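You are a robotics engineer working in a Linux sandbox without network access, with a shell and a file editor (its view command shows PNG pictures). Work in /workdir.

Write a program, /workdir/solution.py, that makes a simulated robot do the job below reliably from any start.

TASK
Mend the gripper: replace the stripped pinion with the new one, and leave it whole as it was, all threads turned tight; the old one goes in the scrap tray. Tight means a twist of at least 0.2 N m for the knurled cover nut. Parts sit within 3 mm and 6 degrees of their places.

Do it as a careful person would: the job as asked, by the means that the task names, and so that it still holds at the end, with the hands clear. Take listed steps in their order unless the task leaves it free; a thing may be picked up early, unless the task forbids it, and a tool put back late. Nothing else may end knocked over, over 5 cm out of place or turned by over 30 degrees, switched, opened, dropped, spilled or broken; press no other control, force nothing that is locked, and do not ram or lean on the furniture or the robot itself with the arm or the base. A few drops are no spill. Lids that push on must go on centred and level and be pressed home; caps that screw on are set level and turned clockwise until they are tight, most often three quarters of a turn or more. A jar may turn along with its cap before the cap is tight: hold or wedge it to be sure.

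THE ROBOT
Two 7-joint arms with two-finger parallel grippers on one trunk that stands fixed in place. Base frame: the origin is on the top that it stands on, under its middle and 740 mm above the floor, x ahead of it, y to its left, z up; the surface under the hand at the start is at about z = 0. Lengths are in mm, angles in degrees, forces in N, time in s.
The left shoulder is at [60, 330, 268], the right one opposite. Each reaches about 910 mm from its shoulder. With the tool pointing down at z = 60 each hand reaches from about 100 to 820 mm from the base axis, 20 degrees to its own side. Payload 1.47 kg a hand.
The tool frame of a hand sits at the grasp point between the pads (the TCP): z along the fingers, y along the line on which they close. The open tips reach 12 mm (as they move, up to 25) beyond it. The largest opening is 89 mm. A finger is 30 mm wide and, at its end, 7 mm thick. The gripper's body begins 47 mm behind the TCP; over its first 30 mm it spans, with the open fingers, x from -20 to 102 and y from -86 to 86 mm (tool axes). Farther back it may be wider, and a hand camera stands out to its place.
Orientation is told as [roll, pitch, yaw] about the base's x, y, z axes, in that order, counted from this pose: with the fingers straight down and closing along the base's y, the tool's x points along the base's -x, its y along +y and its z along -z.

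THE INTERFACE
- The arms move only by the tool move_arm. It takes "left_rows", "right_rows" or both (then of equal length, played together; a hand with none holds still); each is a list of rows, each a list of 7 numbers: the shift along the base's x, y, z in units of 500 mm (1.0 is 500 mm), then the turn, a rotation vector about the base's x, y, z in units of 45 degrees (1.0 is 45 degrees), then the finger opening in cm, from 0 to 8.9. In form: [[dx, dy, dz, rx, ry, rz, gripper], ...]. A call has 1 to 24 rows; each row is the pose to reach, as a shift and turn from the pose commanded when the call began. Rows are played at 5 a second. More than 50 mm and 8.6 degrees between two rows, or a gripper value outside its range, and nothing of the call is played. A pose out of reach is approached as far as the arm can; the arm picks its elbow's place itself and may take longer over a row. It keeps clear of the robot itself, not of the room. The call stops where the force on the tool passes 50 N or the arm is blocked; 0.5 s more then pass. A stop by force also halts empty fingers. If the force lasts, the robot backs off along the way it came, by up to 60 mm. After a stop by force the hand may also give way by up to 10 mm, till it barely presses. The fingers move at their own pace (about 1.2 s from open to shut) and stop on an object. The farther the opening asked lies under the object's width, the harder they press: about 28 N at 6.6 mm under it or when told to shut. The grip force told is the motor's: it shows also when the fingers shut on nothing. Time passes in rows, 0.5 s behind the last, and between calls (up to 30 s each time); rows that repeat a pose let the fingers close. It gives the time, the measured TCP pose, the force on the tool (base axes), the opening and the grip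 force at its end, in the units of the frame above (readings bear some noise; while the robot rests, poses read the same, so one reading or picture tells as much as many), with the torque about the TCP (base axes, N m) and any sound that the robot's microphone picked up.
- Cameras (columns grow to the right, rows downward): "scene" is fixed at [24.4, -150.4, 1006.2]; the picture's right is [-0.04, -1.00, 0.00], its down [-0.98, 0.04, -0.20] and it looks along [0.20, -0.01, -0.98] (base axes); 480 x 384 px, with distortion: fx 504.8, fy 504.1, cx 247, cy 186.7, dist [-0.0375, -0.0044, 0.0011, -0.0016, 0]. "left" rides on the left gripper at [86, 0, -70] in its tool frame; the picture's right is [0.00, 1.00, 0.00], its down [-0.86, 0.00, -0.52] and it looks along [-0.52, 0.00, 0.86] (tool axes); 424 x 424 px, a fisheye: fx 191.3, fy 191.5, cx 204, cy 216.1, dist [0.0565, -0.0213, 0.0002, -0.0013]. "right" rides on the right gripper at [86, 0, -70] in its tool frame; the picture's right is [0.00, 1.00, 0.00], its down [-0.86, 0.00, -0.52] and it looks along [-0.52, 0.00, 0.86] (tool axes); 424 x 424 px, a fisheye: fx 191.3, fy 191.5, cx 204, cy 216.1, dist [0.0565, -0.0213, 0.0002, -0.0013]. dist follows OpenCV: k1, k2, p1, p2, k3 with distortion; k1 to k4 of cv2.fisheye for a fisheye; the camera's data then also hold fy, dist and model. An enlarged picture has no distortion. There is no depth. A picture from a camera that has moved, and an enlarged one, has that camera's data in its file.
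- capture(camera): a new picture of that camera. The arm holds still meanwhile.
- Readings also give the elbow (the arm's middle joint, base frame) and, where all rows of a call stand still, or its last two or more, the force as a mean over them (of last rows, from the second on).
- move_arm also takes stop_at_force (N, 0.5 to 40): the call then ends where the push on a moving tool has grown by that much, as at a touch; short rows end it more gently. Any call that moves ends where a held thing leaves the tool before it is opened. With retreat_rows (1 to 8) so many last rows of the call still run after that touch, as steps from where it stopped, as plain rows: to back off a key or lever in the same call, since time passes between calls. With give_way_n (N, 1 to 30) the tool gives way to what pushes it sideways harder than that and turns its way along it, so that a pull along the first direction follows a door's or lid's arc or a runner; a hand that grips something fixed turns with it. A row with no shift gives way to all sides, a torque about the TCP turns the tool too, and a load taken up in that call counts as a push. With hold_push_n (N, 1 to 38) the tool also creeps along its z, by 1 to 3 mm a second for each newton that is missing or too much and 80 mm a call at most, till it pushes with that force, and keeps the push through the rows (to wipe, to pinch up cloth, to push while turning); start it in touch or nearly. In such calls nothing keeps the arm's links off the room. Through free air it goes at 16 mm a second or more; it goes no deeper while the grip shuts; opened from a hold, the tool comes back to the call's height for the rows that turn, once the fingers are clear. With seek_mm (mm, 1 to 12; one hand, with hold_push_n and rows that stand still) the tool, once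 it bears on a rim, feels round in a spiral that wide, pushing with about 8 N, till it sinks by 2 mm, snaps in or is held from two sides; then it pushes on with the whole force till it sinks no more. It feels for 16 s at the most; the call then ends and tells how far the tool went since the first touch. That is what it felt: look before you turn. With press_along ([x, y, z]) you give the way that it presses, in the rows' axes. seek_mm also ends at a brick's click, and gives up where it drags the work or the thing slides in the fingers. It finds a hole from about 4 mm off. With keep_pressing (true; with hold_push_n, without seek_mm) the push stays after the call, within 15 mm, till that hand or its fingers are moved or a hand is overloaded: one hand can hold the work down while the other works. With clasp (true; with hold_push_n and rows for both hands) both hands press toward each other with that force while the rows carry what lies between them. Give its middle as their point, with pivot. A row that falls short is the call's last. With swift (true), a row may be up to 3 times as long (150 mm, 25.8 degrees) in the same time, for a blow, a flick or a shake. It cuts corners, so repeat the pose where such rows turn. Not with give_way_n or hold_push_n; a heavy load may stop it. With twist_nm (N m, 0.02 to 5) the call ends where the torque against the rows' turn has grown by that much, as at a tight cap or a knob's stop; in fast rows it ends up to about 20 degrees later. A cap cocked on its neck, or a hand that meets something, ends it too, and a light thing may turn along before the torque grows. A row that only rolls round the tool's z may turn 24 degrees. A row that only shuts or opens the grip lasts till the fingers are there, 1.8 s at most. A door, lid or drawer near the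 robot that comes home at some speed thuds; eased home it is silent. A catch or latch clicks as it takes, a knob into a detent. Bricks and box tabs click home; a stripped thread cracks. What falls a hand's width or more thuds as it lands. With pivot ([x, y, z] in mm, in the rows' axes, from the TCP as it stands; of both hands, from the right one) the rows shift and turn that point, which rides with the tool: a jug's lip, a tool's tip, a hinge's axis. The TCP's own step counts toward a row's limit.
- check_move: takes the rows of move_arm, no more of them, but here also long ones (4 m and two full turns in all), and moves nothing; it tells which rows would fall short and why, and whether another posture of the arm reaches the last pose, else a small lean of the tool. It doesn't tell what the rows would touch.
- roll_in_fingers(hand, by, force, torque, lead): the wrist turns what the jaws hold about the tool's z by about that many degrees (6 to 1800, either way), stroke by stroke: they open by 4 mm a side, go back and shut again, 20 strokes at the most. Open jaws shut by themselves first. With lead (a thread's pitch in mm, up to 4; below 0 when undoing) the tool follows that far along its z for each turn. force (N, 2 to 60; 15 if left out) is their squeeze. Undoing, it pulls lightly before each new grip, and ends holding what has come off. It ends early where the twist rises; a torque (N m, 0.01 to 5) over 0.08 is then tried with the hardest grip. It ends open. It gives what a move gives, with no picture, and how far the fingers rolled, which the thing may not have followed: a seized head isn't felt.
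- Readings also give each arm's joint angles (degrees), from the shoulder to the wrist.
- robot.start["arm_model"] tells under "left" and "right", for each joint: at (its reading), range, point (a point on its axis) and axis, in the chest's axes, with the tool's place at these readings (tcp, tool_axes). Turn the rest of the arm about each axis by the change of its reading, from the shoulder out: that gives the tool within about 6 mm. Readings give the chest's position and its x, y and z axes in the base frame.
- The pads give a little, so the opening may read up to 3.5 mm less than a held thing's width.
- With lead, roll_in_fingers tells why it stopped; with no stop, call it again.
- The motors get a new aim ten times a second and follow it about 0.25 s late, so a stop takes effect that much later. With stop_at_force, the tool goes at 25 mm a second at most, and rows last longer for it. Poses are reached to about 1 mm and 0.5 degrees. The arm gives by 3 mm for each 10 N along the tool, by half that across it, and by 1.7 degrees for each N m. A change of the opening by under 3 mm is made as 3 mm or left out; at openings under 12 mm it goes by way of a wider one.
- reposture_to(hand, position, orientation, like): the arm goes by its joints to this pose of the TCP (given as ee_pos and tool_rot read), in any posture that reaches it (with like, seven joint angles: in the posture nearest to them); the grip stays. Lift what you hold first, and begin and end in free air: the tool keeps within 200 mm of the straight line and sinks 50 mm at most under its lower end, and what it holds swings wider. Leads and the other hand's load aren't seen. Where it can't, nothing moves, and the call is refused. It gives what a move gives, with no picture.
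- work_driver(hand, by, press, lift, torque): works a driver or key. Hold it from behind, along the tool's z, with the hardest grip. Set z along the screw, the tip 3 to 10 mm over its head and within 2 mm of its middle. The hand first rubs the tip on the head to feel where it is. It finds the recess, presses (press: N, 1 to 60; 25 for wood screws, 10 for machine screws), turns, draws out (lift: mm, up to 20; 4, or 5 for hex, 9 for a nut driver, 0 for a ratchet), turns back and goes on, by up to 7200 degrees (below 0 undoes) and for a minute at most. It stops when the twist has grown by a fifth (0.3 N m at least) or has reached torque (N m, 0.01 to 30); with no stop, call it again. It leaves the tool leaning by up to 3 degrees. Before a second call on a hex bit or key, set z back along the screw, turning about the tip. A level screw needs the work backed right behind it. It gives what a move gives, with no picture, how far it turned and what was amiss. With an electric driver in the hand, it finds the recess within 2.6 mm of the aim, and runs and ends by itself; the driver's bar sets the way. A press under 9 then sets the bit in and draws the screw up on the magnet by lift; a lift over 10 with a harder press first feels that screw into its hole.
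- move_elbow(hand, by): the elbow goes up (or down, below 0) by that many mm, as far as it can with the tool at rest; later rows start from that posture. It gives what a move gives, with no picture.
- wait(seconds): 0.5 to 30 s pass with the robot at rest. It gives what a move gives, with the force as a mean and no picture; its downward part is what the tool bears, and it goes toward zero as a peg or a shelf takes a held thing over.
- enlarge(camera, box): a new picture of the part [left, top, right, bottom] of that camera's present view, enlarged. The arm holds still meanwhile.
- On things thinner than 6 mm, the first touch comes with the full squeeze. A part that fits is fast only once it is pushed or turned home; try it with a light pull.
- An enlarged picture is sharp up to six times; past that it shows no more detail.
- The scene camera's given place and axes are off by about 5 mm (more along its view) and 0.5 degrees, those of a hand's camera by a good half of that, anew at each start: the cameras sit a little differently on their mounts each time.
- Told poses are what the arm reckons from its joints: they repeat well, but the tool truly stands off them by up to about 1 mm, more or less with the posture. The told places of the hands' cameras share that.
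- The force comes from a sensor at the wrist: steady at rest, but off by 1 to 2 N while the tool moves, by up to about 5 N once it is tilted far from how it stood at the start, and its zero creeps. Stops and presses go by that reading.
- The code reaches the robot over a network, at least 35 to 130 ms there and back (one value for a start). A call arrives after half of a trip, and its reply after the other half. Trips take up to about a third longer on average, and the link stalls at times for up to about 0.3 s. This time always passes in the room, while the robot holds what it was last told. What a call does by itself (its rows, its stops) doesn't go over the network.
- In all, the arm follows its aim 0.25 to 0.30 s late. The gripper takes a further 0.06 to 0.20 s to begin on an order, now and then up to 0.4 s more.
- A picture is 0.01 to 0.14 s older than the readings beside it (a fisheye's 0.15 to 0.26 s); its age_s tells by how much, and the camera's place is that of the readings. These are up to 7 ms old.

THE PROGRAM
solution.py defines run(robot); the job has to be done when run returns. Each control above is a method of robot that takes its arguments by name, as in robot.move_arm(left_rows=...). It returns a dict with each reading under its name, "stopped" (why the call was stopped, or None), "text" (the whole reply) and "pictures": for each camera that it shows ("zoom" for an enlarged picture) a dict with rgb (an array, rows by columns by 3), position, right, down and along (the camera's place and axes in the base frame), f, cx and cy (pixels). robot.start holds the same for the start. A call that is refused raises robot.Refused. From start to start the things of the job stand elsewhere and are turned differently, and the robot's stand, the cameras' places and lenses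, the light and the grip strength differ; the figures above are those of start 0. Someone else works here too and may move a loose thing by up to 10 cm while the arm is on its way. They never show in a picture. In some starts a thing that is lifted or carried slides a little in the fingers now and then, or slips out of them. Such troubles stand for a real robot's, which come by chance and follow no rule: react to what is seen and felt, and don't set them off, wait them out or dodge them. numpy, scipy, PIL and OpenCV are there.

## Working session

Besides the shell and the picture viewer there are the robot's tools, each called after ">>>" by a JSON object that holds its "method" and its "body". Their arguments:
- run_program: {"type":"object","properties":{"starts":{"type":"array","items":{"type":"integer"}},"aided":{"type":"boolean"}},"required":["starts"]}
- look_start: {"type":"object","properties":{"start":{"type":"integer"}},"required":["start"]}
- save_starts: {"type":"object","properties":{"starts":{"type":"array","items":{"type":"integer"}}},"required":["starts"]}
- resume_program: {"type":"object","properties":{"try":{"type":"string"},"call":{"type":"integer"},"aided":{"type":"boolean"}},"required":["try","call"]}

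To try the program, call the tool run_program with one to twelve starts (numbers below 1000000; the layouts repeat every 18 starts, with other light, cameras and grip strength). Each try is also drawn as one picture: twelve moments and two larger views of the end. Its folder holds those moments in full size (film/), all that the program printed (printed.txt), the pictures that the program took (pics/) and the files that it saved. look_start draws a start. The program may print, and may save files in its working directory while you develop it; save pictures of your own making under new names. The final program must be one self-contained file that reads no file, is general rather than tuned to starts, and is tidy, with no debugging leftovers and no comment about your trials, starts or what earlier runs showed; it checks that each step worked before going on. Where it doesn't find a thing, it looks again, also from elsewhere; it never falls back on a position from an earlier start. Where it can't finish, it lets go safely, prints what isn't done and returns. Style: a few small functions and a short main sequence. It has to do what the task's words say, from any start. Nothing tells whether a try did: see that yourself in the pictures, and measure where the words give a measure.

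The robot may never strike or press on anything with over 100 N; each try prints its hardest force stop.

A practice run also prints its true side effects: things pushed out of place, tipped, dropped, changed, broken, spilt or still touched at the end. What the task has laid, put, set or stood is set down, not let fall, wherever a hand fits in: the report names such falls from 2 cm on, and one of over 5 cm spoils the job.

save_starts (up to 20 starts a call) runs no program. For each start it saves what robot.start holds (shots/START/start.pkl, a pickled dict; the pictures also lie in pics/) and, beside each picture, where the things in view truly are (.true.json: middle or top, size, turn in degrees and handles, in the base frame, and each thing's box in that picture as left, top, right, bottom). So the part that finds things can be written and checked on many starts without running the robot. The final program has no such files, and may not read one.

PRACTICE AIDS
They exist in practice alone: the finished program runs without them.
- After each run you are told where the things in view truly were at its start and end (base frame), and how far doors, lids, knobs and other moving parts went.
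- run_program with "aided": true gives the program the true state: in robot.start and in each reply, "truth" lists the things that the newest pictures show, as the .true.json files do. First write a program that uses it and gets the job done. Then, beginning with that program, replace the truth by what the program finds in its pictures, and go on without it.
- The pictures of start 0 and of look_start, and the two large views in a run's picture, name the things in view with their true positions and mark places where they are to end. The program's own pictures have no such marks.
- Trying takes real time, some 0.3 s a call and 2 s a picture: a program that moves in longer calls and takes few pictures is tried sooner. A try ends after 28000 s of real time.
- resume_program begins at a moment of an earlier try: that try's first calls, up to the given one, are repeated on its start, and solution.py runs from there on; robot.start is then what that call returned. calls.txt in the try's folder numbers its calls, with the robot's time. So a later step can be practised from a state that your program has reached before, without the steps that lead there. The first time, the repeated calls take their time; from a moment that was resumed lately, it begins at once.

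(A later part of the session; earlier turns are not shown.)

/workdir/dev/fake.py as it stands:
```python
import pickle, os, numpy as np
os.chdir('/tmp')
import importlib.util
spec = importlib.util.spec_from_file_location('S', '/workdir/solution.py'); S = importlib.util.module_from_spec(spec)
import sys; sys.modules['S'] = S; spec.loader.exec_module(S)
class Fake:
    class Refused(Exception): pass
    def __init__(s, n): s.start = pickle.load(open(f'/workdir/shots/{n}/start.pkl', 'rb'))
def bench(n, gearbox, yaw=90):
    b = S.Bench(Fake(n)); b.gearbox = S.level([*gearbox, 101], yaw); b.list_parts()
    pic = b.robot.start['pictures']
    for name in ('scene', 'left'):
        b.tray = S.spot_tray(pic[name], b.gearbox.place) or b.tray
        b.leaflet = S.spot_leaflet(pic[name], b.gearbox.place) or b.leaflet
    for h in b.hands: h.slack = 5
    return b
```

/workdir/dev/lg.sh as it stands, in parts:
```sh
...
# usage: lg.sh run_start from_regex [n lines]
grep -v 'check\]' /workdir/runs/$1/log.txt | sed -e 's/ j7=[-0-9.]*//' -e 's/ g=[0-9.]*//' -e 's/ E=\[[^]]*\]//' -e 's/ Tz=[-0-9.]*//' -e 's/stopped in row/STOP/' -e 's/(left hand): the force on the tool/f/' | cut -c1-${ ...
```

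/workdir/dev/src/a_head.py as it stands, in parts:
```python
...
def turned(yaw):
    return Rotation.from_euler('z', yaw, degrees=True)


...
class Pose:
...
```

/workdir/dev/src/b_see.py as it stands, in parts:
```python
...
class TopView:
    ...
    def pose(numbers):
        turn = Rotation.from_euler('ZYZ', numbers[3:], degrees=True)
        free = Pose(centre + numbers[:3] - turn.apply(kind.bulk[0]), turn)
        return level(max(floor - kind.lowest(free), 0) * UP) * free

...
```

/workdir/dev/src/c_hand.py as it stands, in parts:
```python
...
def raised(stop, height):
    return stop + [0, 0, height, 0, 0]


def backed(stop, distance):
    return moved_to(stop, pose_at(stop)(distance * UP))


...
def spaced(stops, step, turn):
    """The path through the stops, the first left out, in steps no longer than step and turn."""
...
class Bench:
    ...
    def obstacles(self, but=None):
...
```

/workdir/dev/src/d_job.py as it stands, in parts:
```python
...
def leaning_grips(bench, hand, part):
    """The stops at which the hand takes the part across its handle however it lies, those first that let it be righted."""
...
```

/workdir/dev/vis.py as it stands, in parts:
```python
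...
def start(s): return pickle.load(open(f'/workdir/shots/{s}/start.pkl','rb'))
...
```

```bash
cd /workdir; L=runs/034_start25/log.txt; sed -n '/LYING lie041/,$p' $L | cut -c1-230 | sed -e 's/ j7=[-0-9.]*//' -e 's/ g=[0-9.]*//' -e 's/ Tz=[-0-9.]*//' | awk '/check\]/{n++; if(n>12) next} {print}' | head -90
```

```text
LYING lie041 nut centre [ 174.45 -206.1    13.67] tilt 92.6 axis [ 0.97 -0.24 -0.05] yaw -113.94 low 0.47 shares [0.88 0.85 0.92 0.91] TRUE [175.0, -206.0] top 31.0 yaw -105.0 tilt 90
  [1333 check] left hand would fall short: row 22, 23 (row 22: the arm is stretched; short by 3.0 mm and 15.0 degrees; another posture of the arm reaches the last pose)
  [1334 check] left hand would fall short: row 6, 7, 8, 9, 10, 11, 12, 13, 14, 15, 16, 17, 18, 19, 20, 21, 22, 23 (row 6: the arm is stretched; short by 1.0 mm and 20.0 degrees; another posture of the arm reaches th
  [1335 check] left hand would fall short: row 22, 23 (row 22: the arm is stretched; short by 0.0 mm and 14.0 degrees; another posture of the arm reaches the last pose)
  [1336 check] left hand would fall short: row 1, 2, 3, 21, 22, 23 (row 1: the arm is stretched; short by 19.0 mm and 0.0 degrees; another posture of the arm reaches the last pose)
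  [1337 check] left hand would fall short: row 22, 23 (row 22: the arm is stretched; short by 2.0 mm and 16.0 degrees; another posture of the arm reaches the last pose)
  [1338 check] left hand would fall short: row 6, 7, 8, 9, 10, 11, 12, 13, 14, 15, 16, 17, 18, 19, 20, 21, 22, 23 (row 6: the arm is stretched; short by 1.0 mm and 21.0 degrees; another posture of the arm reaches th
  [1339 check] left hand would fall short: row 22, 23 (row 22: the arm is stretched; short by 1.0 mm and 16.0 degrees; another posture of the arm reaches the last pose)
  [1340 check] left hand would fall short: row 1, 2, 3, 21, 22, 23 (row 1: the arm is stretched; short by 19.0 mm and 0.0 degrees; another posture of the arm reaches the last pose)
  [1341 check] left hand would fall short: row 23 (row 23: the arm is stretched; short by 119.0 mm and 1.0 degrees; another posture of the arm reaches the last pose)
  [1342 check] left hand would fall short: row 6, 7, 8, 9, 10, 11, 12, 13, 14, 15, 16, 17, 18, 19, 20, 21, 22, 23 (row 6: the arm is stretched; short by 1.0 mm and 9.0 degrees; another posture of the arm reaches the
  [1343 check] left hand would fall short: row 23 (row 23: the arm is stretched; short by 107.0 mm and 1.0 degrees; another posture of the arm reaches the last pose)
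  [1344 check] left hand would fall short: row 1, 2, 3, 22, 23 (row 1: the arm is stretched; short by 19.0 mm and 0.0 degrees; another posture of the arm reaches the last pose)
  [1351 l n24 o36 ] t=1588.3 [226.6, -252.6, 69.6] r=[0.0, 21.7, 93.9] w=36.0 F=[-0.1, 0.1, 0.3] J=[46, 31, 27, 116, -24, 17, 3] E=[177, 177, 495]
  [1353 l n19 o36 ] t=1592.8 [210.9, -210.1, 69.2] r=[-0.1, 39.9, -7.5] w=36.0 F=[-0.1, 0.4, 0.1] J=[21, 70, 66, 79, -25, 79, -106] E=[307, 183, 346]
  [1355 l n1 o36 ] t=1593.6 [209.6, -211.5, 70.7] r=[0.0, 39.9, -7.5] w=36.0 F=[0.5, 0.1, 0.1] J=[22, 70, 66, 79, -25, 80, -105] E=[306, 182, 347]
  [1356 l n1 o36 ] t=1594.4 [198.8, -209.5, 53.5] r=[0.3, 40.2, -7.2] w=36.0 F=[0.3, 0.4, 0.1] J=[22, 71, 66, 81, -25, 77, -105] E=[307, 181, 341]
  [1357 l n8 o36 {'stop_at_force': 6}] t=1596.6 [177.2, -206.9, 31.6] r=[-0.1, 39.9, -7.5] w=36.0 F=[0.4, 0.0, 0.1] J=[21, 72, 65, 86, -26, 72, -104] E=[309, 182, 337]
  [1358 l n1 o0 ] t=1598.5 [177.1, -206.9, 31.7] r=[-0.1, 39.9, -7.5] w=26.0 F=[-0.1, 1.1, 2.9] J=[21, 72, 65, 86, -26, 72, -104] E=[309, 182, 337]
  [1359 l n8 o0 {'stop_at_force': 8}] t=1600.7 [177.5, -206.4, 39.9] r=[-0.1, 39.9, -7.5] w=26.0 F=[0.5, 0.2, -0.4] J=[21, 71, 65, 86, -26, 73, -104] E=[309, 184, 342]
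  [1360 l n3 o0 {'stop_at_force': 12}] t=1601.9 [177.7, -206.5, 49.4] r=[-0.1, 39.9, -7.5] w=25.7 F=[0.3, 0.0, -0.3] J=[21, 70, 66, 86, -25, 73, -103] E=[308, 185, 346]
  [1363 l n24 o0 ] t=1608.1 [193.6, -163.1, 70.7] r=[0.0, 1.6, 64.8] w=25.7 F=[0.8, -0.7, -0.1] J=[27, 30, 51, 118, -32, 45, -19] E=[199, 215, 504]
  [1365 l n19 o0 ] t=1612.5 [194.6, -241.5, 68.8] r=[0.5, -28.2, 119.8] w=25.7 F=[0.3, 0.4, -0.2] J=[60, 65, 32, 47, -18, 99, 23] E=[176, 69, 351]
  [1367 l n1 o0 ] t=1613.6 [193.4, -241.7, 63.9] r=[-0.2, -30.1, 120.1] w=25.7 F=[0.5, 0.6, -0.2] J=[63, 70, 30, 39, -18, 104, 23] E=[167, 59, 328]
  [1370 l n1 o0 ] t=1615.6 [183.7, -224.7, 45.3] r=[0.0, -30.0, 120.0] w=25.7 F=[0.4, -0.3, 0.8] J=[58, 63, 32, 56, -18, 95, 25] E=[184, 75, 360]
  [1371 l n21 o0 {'stop_at_force': 3}] t=1618.9 [183.8, -224.8, 29.1] r=[0.0, -30.2, 119.9] w=25.7 F=[0.2, 0.3, 1.1] J=[59, 65, 31, 56, -18, 94, 24] E=[184, 73, 353] stopped in row 13 (left hand): the force 
  [1373 l n1 o36 ] t=1621.1 [183.8, -224.8, 29.1] r=[0.0, -30.2, 119.9] w=35.5 F=[0.4, 0.1, 0.4] J=[59, 65, 31, 56, -18, 94, 24] E=[184, 73, 353]
  [1374 l n2 o36 ] t=1622.2 [196.8, -246.0, 72.0] r=[0.1, -30.1, 119.9] w=35.5 F=[0.3, 0.6, -0.1] J=[66, 73, 29, 30, -18, 109, 21] E=[156, 51, 310]
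FIT fit042 nut guess [ 174.84 -210.37   15.  ] 104.6 -> [ 179.46 -212.51   15.  ] 104.92 score 0.6 TRUE [180.0, -214.0] top 15.0 yaw 85.0 tilt 0
FIT fit043 nut guess [ 179.46 -212.51   15.  ] 104.92 -> [ 179.43 -212.4    15.  ] 104.92 score 0.28 TRUE [180.0, -214.0] top 15.0 yaw 85.0 tilt 0
Traceback (most recent call last):
  File "solution.py", line 1593, in torture
    carry(bench, hand, part, set_aside if k == DEV_TORTURE - 1 else lambda b, h: see_hold(h) or set_aside(b, h) and False)
    ~~~~~^^^^^^^^^^^^^^^^^^^^^^^^^^^^^^^^^^^^^^^^^^^^^^^^^^^^^^^^^^^^^^^^^^^^^^^^^^^^^^^^^^^^^^^^^^^^^^^^^^^^^^^^^^^^^^^^^
  File "solution.py", line 1164, in carry
    take(bench, hand, part)
    ~~~~^^^^^^^^^^^^^^^^^^^
  File "solution.py", line 1156, in take
    raise Trouble(f'the {part.kind.name} could not be picked up')
<run_path>.Trouble: the nut could not be picked up

RESULT failed nut the nut could not be picked up
  [4816 l n1 o46 ] t=2097.7 [196.7, -246.1, 72.2] r=[0.0, -30.2, 119.9] w=45.6 F=[-0.2, 0.1, 0.6] J=[66, 74, 29, 29, -18, 109, 21] E=[155, 51, 307]
  [4817 l n3 o46 {'stop_at_force': 10}] t=2100.2 [195.9, -243.5, 114.1] r=[0.1, -29.9, 119.9] w=45.6 F=[0.1, 0.2, 0.4] J=[69, 73, 24, 21, -13, 116, 19] E=[145, 48, 308] left hand out of reach, approached as f
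```

```bash
cd /workdir; L=runs/034_start28/log.txt; sed -n '/LYING lie072/,$p' $L | cut -c1-200 | sed -e 's/ j7=[-0-9.]*//' -e 's/ g=[0-9.]*//' -e 's/ Tz=[-0-9.]*//' | awk '/check\]/{n++; if(n>12) next} {print}' | grep -v ' n1 o36' | head -50; grep CAL $L;  grep CAL runs/034_start25/log.txt; cat dev/kin.py | head -40
```

```text
LYING lie072 cover centre [ 300.31 -166.91   17.16] tilt 17.92 axis [-0.22 -0.21  0.95] yaw -134.97 low 0.0 shares [0.96 0.94 0.97 0.81] TRUE [300.0, -167.0] top 33.0 yaw 46.0 tilt 17
  [1286 check] left hand would fall short: row 1, 2, 3, 4, 5, 6, 7, 8, 9, 10 (row 1: the arm is stretched; short by 104.0 mm and 0.0 degrees; another posture of the arm reaches the last pose)
  [1287 check] left hand would fall short: row 1, 2, 3, 4, 5, 6, 7, 8, 9 (row 1: the arm is stretched; short by 104.0 mm and 0.0 degrees; another posture of the arm reaches the last pose)
  [1288 check] left hand would fall short: row 1, 2, 3, 4, 5, 6, 7, 8, 9 (row 1: the arm is stretched; short by 104.0 mm and 0.0 degrees; another posture of the arm reaches the last pose)
  [1289 check] left hand would fall short: row 1, 2, 3, 4, 5 (row 1: the arm is stretched; short by 57.0 mm and 0.0 degrees; another posture of the arm reaches the last pose)
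  [1290 check] left hand would fall short: row 1, 2, 3, 4, 5 (row 1: the arm is stretched; short by 57.0 mm and 0.0 degrees; another posture of the arm reaches the last pose)
  [1291 check] left hand would fall short: row 1, 2, 3, 4 (row 1: the arm is stretched; short by 57.0 mm and 0.0 degrees; another posture of the arm reaches the last pose)
  [1292 check] left hand would fall short: row 1, 2, 3, 4, 5, 6, 7, 8 (row 1: the arm is stretched; short by 104.0 mm and 0.0 degrees; another posture of the arm reaches the last pose)
  [1293 check] left hand would fall short: row 1, 2, 3, 4, 5, 6, 7, 8 (row 1: the arm is stretched; short by 104.0 mm and 0.0 degrees; another posture of the arm reaches the last pose)
  [1294 check] left hand would fall short: row 1, 2, 3, 4, 5, 6, 7 (row 1: the arm is stretched; short by 104.0 mm and 0.0 degrees; another posture of the arm reaches the last pose)
  [1295 check] left hand would fall short: row 1, 2, 3, 4 (row 1: the arm is stretched; short by 57.0 mm and 0.0 degrees; another posture of the arm reaches the last pose)
  [1296 check] left hand would fall short: row 1, 2, 3, 4, 5 (row 1: the arm is stretched; short by 57.0 mm and 0.0 degrees; another posture of the arm reaches the last pose)
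  [1297 check] left hand would fall short: row 1, 2, 3, 4 (row 1: the arm is stretched; short by 57.0 mm and 0.0 degrees; another posture of the arm reaches the last pose)
  [1614 l n24 o36 ] t=1629.0 [307.3, -89.1, 199.5] r=[0.1, 0.1, 134.7] w=36.0 F=[-0.2, 0.2, 0.2] J=[72, 5, -13, 116, 1, 59, 13] E=[95, 262, 556]
FIT fit073 cover guess [307.6  -88.71 101.  ] 134.7 -> [314.64 -95.54 101.  ] 145.57 score 0.14 TRUE [300.0, -167.0] top 33.0 yaw 46.0 tilt 17
  [1621 l n22 o36 ] t=1636.7 [308.1, -88.3, 239.7] r=[-0.1, -0.2, 10.6] w=36.0 F=[-0.4, 0.4, 0.2] J=[65, 3, -6, 112, 0, 65, -110] E=[92, 273, 558]
  [1628 l n22 o36 ] t=1644.0 [307.4, -89.2, 200.4] r=[0.0, 0.0, 85.6] w=36.0 F=[-0.3, 0.4, 0.4] J=[65, 5, -6, 116, 0, 59, -35] E=[97, 263, 556]
  [1635 l n22 o36 ] t=1651.2 [307.0, -87.9, 229.2] r=[0.1, 0.0, 160.2] w=36.0 F=[-0.3, 0.4, 0.5] J=[65, 3, -5, 113, 0, 64, 39] E=[93, 271, 558]
  [1642 l n22 o36 ] t=1658.5 [307.7, -88.7, 199.9] r=[0.1, -0.1, -124.4] w=36.0 F=[-0.3, 0.2, 0.5] J=[65, 5, -6, 116, 1, 59, 115] E=[97, 263, 556]
DENSEST [ 302.6  -168.71   35.  ] [0.4  0.42 0.25 0.01]
  [1651 l n24 o36 ] t=1667.6 [321.5, -68.4, 164.7] r=[-0.2, 0.1, 98.8] w=36.0 F=[-0.2, 0.4, 0.5] J=[54, 5, 3, 122, 0, 53, -24] E=[105, 264, 555]
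  [1653 l n19 o36 ] t=1672.1 [331.5, -52.7, 165.5] r=[0.0, 0.0, -14.0] w=36.0 F=[-0.1, 0.2, 0.5] J=[46, 4, 9, 123, -1, 53, -139] E=[105, 272, 557]
  [1660 l n22 o36 ] t=1679.7 [184.4, -149.3, 199.5] r=[0.0, -0.2, 81.0] w=36.0 F=[-0.2, 0.0, 0.7] J=[59, 7, 17, 114, -2, 60, -22] E=[90, 250, 553]
  [1661 l n1 o0 ] t=1680.8 [184.3, -149.4, 199.8] r=[0.0, -0.1, 80.9] w=36.0 F=[-0.1, 0.4, 0.6] J=[70, 6, 5, 114, -1, 60, -23] E=[84, 248, 553]
  [1663 l n2 o36 ] t=1681.8 [185.0, -149.4, 125.1] r=[0.0, -0.2, 80.9] w=36.0 F=[-0.1, 0.2, 0.4] J=[70, 12, 6, 120, -2, 48, -22] E=[94, 222, 543]
  [1668 l n22 o36 ] t=1688.3 [253.7, -279.6, 155.5] r=[-0.1, -0.1, 156.0] w=36.0 F=[0.0, 0.5, 0.6] J=[77, 38, -7, 76, 5, 66, 46] E=[115, 117, 469]
  [1675 l n22 o36 ] t=1695.7 [363.4, -272.0, 124.4] r=[0.2, 0.4, -149.0] w=36.0 F=[0.1, 0.4, 0.5] J=[74, 49, -18, 64, 14, 69, 88] E=[145, 91, 424]
LYING lie074 cover centre [ 300.33 -166.54   17.21] tilt 17.29 axis [-0.22 -0.2   0.95] yaw -134.79 low 0.0 shares [0.37 0.94 0.98 0.82] TRUE [300.0, -167.0] top 33.0 yaw 46.0 tilt 17
Traceback (most recent call last):
  File "solution.py", line 1593, in torture
    carry(bench, hand, part, set_aside if k == DEV_TORTURE - 1 else lambda b, h: see_hold(h) or set_aside(b, h) and False)
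    ~~~~~^^^^^^^^^^^^^^^^^^^^^^^^^^^^^^^^^^^^^^^^^^^^^^^^^^^^^^^^^^^^^^^^^^^^^^^^^^^^^^^^^^^^^^^^^^^^^^^^^^^^^^^^^^^^^^^^^
  File "solution.py", line 1164, in carry
    take(bench, hand, part)
    ~~~~^^^^^^^^^^^^^^^^^^^
  File "solution.py", line 1156, in take
    raise Trouble(f'the {part.kind.name} could not be picked up')
<run_path>.Trouble: the cover could not be picked up

RESULT failed cover the cover could not be picked up
  [1682 l n1 o46 ] t=1707.7 [364.8, -270.9, 125.5] r=[-0.2, 0.1, -149.0] w=45.9 F=[-0.1, 0.4, 0.6] J=[74, 49, -18, 64, 14, 70, 87] E=[147, 91, 423]
  [1683 l n2 o46 {'stop_at_force': 10}] t=1711.3 [365.1, -271.4, 199.8] r=[0.3, -0.2, -149.0] w=45.9 F=[-0.2, 0.3, 0.5] J=[72, 47, -18, 55, 13, 80, 88] E=[151, 99, 433]
CAL [ 1.59  0.03  3.43 -0.38 -0.04 -0.07] [307.6  -88.71 101.  ] 134.7 tray [171.32 134.98  14.  ] leaflet [554.75  21.55 119.14]
CAL [-0.06  2.59  3.13 -0.19 -0.14  0.01] [254.99 -29.93 101.  ] 90.0 tray [293.94 114.36  14.  ] leaflet [519.64  53.46 119.14]
import pickle, numpy as np
from scipy.spatial.transform import Rotation as Rot
from scipy.optimize import least_squares
M=pickle.load(open('/workdir/shots/0/start.pkl','rb'))['arm_model']
def fk(side,q):
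    m=M[side]; R=np.eye(3); t=np.zeros(3); pts=[]
    for p,a,d in zip(m['point'],m['axis'],np.array(q)-m['at']):
        p=np.array(p); pts.append(R@p+t+[0,0,268])
        r=Rot.from_rotvec(np.array(a)/np.linalg.norm(a)*d,degrees=True).as_matrix()
        t=t+R@(p-r@p); R=R@r
    return R@m['tcp']+t+[0,0,268], R@np.array(m['tool_axes']).T@np.diag([-1,1,-1]), pts
def ik(side,P,yaw,j1,q0):
    Rt=Rot.from_euler('z',yaw,degrees=True)
    def res(q):
        p,R,_=fk(side,q); return np.r_[p-P,(Rot.from_matrix(R)*Rt.inv()).as_rotvec(degrees=True),q[0]-j1]
    f=least_squares(res,q0); return f.x.round(), fk(side,f.x)[2][3].round(), round(f.cost,2)
if __name__=='__main__':
    for P in ([340,-430,500],[320,-530,500]):
        for j1 in (50,70):
            print(P,j1,ik('right',P,90,j1,[j1,-30,-50,100,-20,110,90]))
    print(ik('left',[340,430,500],-90,-20,[-20,-30,0,100,0,110,90]))
    print(ik('left',[340,430,500],-90,50,[50,-30,-50,100,-20,110,90]))
    print(ik('left',[380,200,400],90,22,[20,-30,0,100,0,110,-60]), ik('right',[380,-200,400],-90,22,[20,-30,0,100,0,110,-60]))
```

```bash
cd /workdir/dev; cat > t12.py <<'E'
from fake import *
import time, collections
from scipy.spatial.transform import Rotation as R
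np.set_printoptions(precision=0, suppress=True, linewidth=200)
def lay(kind, centre, axis, yaw):
    axis = np.array(axis)/np.linalg.norm(axis)
    r = R.align_vectors([axis], [[0,0,1]])[0] * S.turned(yaw)
    return S.Pose(np.array(centre) + r.apply([0,0,kind.height/2]), r)
def test(b, part):
    h = b.worker; h.opening = h.width = part.width + 10
    names = ['tray','leaf','back','hous','plate','base','jaw','jaw','st','st','st']
    t=time.time(); stops = list(S.leaning_grips(b, h, part)); print(len(stops), time.time()-t)
    res = []
    for g in stops:
        near = S.backed(g, 50)
        gaps = b.gaps(h, S.spaced([S.raised(near, 60), near, g], 15, 1), part)
        res.append((g, gaps))
    print('ok', sum(x[1].min() >= .5 for x in res))
    for g, gaps in res[:40]: print(g, np.flatnonzero(gaps < .5), gaps.min())
if __name__ == '__main__':
    b = bench(7, (255,-30), 90)
    b.nuts[0].pose = lay(S.NUT, [154,-67.5,13.9], [-.95,.3,.04], 0)
    test(b, b.nuts[0])
    print([(k, x.pose.place, x.half) for k, x in enumerate(b.obstacles(b.nuts[0]) + b.posts)])
    b = bench(10, (308,-88), 135)
    b.nuts[0].pose = b.nuts[1].pose = None
    b.cover.pose = lay(S.COVER, [300.3,-166.9,17.2], [-.22,-.21,.95], -135)
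    test(b, b.cover)
    m = b.robot.start['arm_model']['left']; print(m)
E
python3 t12.py
```

```text
72 0.44087910652160645
ok 2
[146. -66.  32. 172.  60.] [17 18 19] 0.0
[141. -65.  35. 172.  60.] [17 18 19] 0.0
[141. -64.  35. 165.  60.] [17 18 19] 0.0
[146. -65.  32. 165.  60.] [17 18 19] 0.0
[142. -63.  35. 158.  60.] [17 18 19] 0.0
[146. -65.  32. 158.  60.] [17 18 19] 0.0
[148. -66.  35.  -8. -30.] [17 18 19] 0.0
[146. -66.  36. 172.  40.] [17 18 19] 0.0
[146. -65.  36. 165.  40.] [17 18 19] 0.0
[151. -67.  32.  -8. -30.] [17 18 19] 0.0
[150. -67.  32. 172.  40.] [17 18 19] 0.0
[148. -66.  35. -15. -30.] [17 18 19] 0.0
[147. -65.  36. 158.  40.] [17 18 19] 0.0
[150. -66.  32. 165.  40.] [17 18 19] 0.0
[148. -65.  35. -22. -30.] [17 18 19] 0.0
[151. -67.  32. -15. -30.] [17 18 19] 0.0
[150. -66.  32. 158.  40.] [17 18 19] 0.0
[151. -67.  32. -22. -30.] [17 18 19] 0.0
[150. -66.  35. 165.  20.] [18] 0.0
[152. -67.  31. 165.  20.] [18] 0.0
[150. -66.  35.  -8. -20.] [17 18 19] 0.0
[152. -67.  31.  -8. -20.] [17 18 19] 0.0
[150. -66.  35. -15. -20.] [17 18 19] 0.0
[152. -67.  31. -15. -20.] [17 18 19] 0.0
[150. -66.  35. -22. -20.] [17 18 19] 0.0
[152. -67.  31. -22. -20.] [17 18 19] 0.0
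[150. -66.  35. 172.  20.] [] 1.9919621330204964
[150. -66.  35. 158.  20.] [18] 0.0
[152. -67.  31. 172.  20.] [] 1.971081041232786
[152. -67.  31. 158.  20.] [18] 0.0
[152. -67.  34.  -8.  -0.] [18] 0.0
[152. -67.  28.  -8.  -0.] [18] 0.0
[152. -67.  34. -15.  -0.] [18] 0.0
[152. -67.  28. -15.  -0.] [18] 0.0
[152. -67.  34. -22.  -0.] [18] 0.0
[152. -67.  28. -22.  -0.] [18] 0.0
[152. -67.  34. 158.  -0.] [3 7] 0.0
[152. -67.  28. 158.  -0.] [3 7] 0.0
[152. -67.  34. 165.  -0.] [ 3  4  7 13] 0.0
[152. -67.  28. 165.  -0.] [3 4 7] 0.0
[(0, array([299., 105.,  14.]), (50, 65, 14)), (1, array([519.,  48., 119.]), (30, 210, 149)), (2, array([1109.,  -30.,  101.]), (2000, 500, 2000)), (3, array([255., -30.,  40.]), (92, 33, 40.5)), (4, array([255., -30.,  40.]), (22, 58, 40.5)), (5, array([255., -30.,   4.]), (52, 62, 4)), (6, array([255.,  31., 110.]), (11, 15, 29.5)), (7, array([255., -91., 110.]), (11, 15, 29.5)), (8, array([302., -30.,  88.]), (4, 4, 7)), (9, array([255., -30.,  88.]), (4, 4, 7)), (10, array([208., -30.,  88.]), (4, 4, 7)), (11, array([302., -30.,  88.]), (8, 8, 2.5)), (12, array([302., -30.,  96.]), (13, 13, 5)), (13, array([255., -30.,  84.]), (24, 58, 2.5)), (14, array([255., -30.,  94.]), (13, 13, 7.5)), (15, array([255., -30.,  75.]), (18, 18, 5)), (16, array([255., -30.,  88.]), (8, 8, 8)), (17, array([0., 0., 0.]), (52, 52, 75)), (18, array([25.,  0., 95.]), (53, 27, 22)), (19, array([-20.,   0.,   0.]), (45, 45, 1000)), (20, array([ 60., 330.,   0.]), (64, 64, 345)), (21, array([  60., -330.,    0.]), (64, 64, 345))]
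192 0.9968645572662354
ok 0
[ 299. -169.   40.   68.  -20.] [3 4] 0.0
[ 300. -167.   39.   68.  -20.] [3 4] 0.0
[ 298. -170.   41.   52.  -30.] [4] 0.0
[ 299. -169.   40.   60.  -20.] [4] 0.0
[ 298. -170.   41.   60.  -30.] [3 4] 0.0
[ 297. -170.   41.   45.  -30.] [4] 0.0
[ 299. -168.   40.   60.  -30.] [3 4] 0.0
[ 299. -169.   40.   53.  -20.] [4] 0.0
[ 300. -167.   39.   60.  -20.] [3 4] 0.0
[ 298. -169.   40.   45.  -20.] [4] 0.0
[ 299. -168.   40.   52.  -30.] [3 4] 0.0
[ 299. -168.   40.   45.  -30.] [4] 0.0
[ 300. -167.   39.   53.  -20.] [4] 0.0
[ 300. -167.   39.   45.  -20.] [4] 0.0
[ 297. -170.   41.   38.  -30.] [4] 0.0
[ 298. -169.   40.   38.  -20.] [4] 0.0
[ 299. -168.   40.   38.  -30.] [3 4] 0.0
[ 300. -167.   39.   38.  -20.] [4] 0.0
[ 297. -169.   41.   30.  -30.] [3 4] 0.0
[ 298. -168.   40.   30.  -20.] [4] 0.0
[ 299. -168.   40.   30.  -30.] [3 4] 0.0
[ 297. -169.   41.   22.  -30.] [3 4] 0.0
[ 300. -167.   39.   30.  -20.] [3 4] 0.0
[ 299. -168.   40.   22.  -30.] [3 4] 0.0
[ 298. -168.   40.   22.  -20.] [3 4] 0.0
[ 298. -169.   40.  225.   20.] [4 7] 0.0
[ 300. -167.   39.   22.  -20.] [3 4] 0.0
[ 299. -169.   40.  232.   20.] [4 7] 0.0
[ 299. -169.   40.  240.   20.] [4 7] 0.0
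[ 299. -169.   40.  248.   20.] [3 4 7] 0.0
[ 300. -167.   39.  225.   20.] [4 7] 0.0
[ 300. -167.   39.  248.   20.] [3 4 7] 0.0
[ 300. -167.   39.  240.   20.] [3 4 7] 0.0
[ 298. -169.   40.  218.   20.] [4 7] 0.0
[ 300. -167.   39.  232.   20.] [4 7] 0.0
[ 298. -168.   40.   15.  -20.] [3 4] 0.0
[ 300. -167.   39.  218.   20.] [4 7] 0.0
[ 300. -167.   39.   15.  -20.] [3 4] 0.0
[ 298. -168.   40.  210.   20.] [4 7] 0.0
[ 300. -167.   39.  210.   20.] [3 4 7] 0.0
{'at': [23.52, 7.38, 15.45, 82.54, -1.96, 90.35, -141.17], 'range': [[-175.0, 175.0], [-116.0, 118.0], [-175.0, 175.0], [-3.0, 181.0], [-175.0, 175.0], [-95.0, 178.0], [-175.0, 175.0]], 'point': [[60.0, 330.0, 0.0], [60.0, 330.0, 0.0], [94.5, 315.0, 290.6], [134.9, 282.1, 284.1], [403.0, 69.7, 363.6], [403.0, 69.7, 363.6], [462.1, 22.0, 266.6]], 'axis': [[0.0, 0.0, -1.0], [0.3991, 0.9169, 0.0], [-0.1177, 0.0512, -0.9917], [0.627, 0.7783, -0.0342], [-0.7788, 0.6272, -0.0061], [0.6272, 0.7789, -0.0001], [0.0001, 0.0, 1.0]], 'slides': [False, False, False, False, False, False, False], 'tcp': [462.1, 22.0, 116.8], 'tool_axes': [[-1.0, 0.0003, 0.0002], [0.0003, 1.0, 0.0], [-0.0001, 0.0, -1.0]]}
```

```bash
cd /workdir; for L in runs/027_start*/log.txt runs/030_start*/log.txt runs/02[89]_start*/log.txt; do echo -n "$L total $(grep -c 'check\]' $L) runs: "; awk '/check\]/{n++; next} {if(n>8) printf "%d ", n; n=0}' $L; echo; done; cat runs/027_start*/log.txt runs/030*/log.txt runs/034*/log.txt | grep 'check\]' | sed -e 's/.*(row [0-9]*: //' -e 's/; short by[^;]*//' | cut -c1-90 | sed 's/[0-9]\+/N/g' | sort | uniq -c | sort -rn | head -20
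```

```text
runs/027_start0/log.txt total 0 runs: 
runs/027_start1/log.txt total 0 runs: 
runs/027_start10/log.txt total 9 runs: 
runs/027_start11/log.txt total 0 runs: 
runs/027_start12/log.txt total 0 runs: 
runs/027_start14/log.txt total 1535 runs: 258 1267 
runs/027_start15/log.txt total 0 runs: 
runs/027_start16/log.txt total 0 runs: 
runs/027_start17/log.txt total 0 runs: 
runs/027_start7/log.txt total 18 runs: 9 
runs/027_start8/log.txt total 84 runs: 42 18 18 
runs/027_start9/log.txt total 0 runs: 
runs/030_start14/log.txt total 738 runs: 28 250 26 367 
runs/030_start2/log.txt total 0 runs: 
runs/02[89]_start*/log.txt total  runs: 
   3592 the arm is stretched; another posture of the arm reaches the last pose)
    730 the arm would meet the other arm; no clear posture reaches the last pose from here; it doe
    535 the arm would meet the other arm; no clear posture reaches the last pose from here; it d
    347 the arm would meet the other arm; another posture of the arm reaches the last pose)
    180 the arm would meet the other arm; no clear posture reaches the last pose from here; it 
    178 the arm would meet the other arm; another posture of the arm re
    177 the arm would meet the other arm; no clear posture reaches the l
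     72 the arm would meet the other arm; no clear posture reaches the last pose from here)
     45 the arm is stretched; no clear posture reaches the last pose from here; it does with the t
     43 the arm would meet the other arm; another posture of the arm rea
     36 the arm is stretched; another posture of the arm reaches the la
     32 the arm is stretched; another posture of the arm reaches th
     23 the arm is stretched; no clear posture 
     19 the arm is stretched; another posture of the ar
     15 the arm would meet the other arm; no clear posture reaches the 
     14 the arm is stretched; another posture of the arm reaches the last po
     13 the arm would meet the other arm; another posture of the arm reache
     12 the arm is stretched; no clear posture r
     12 the arm is stretched; another posture of the arm reache
      9 the arm would meet the other arm; no clear posture reaches the last pose fromgrep: runs/02[89]_start*/log.txt: No such file or directory
awk: fatal: cannot open file `runs/02[89]_start*/log.txt' for reading: No such file or directory
```

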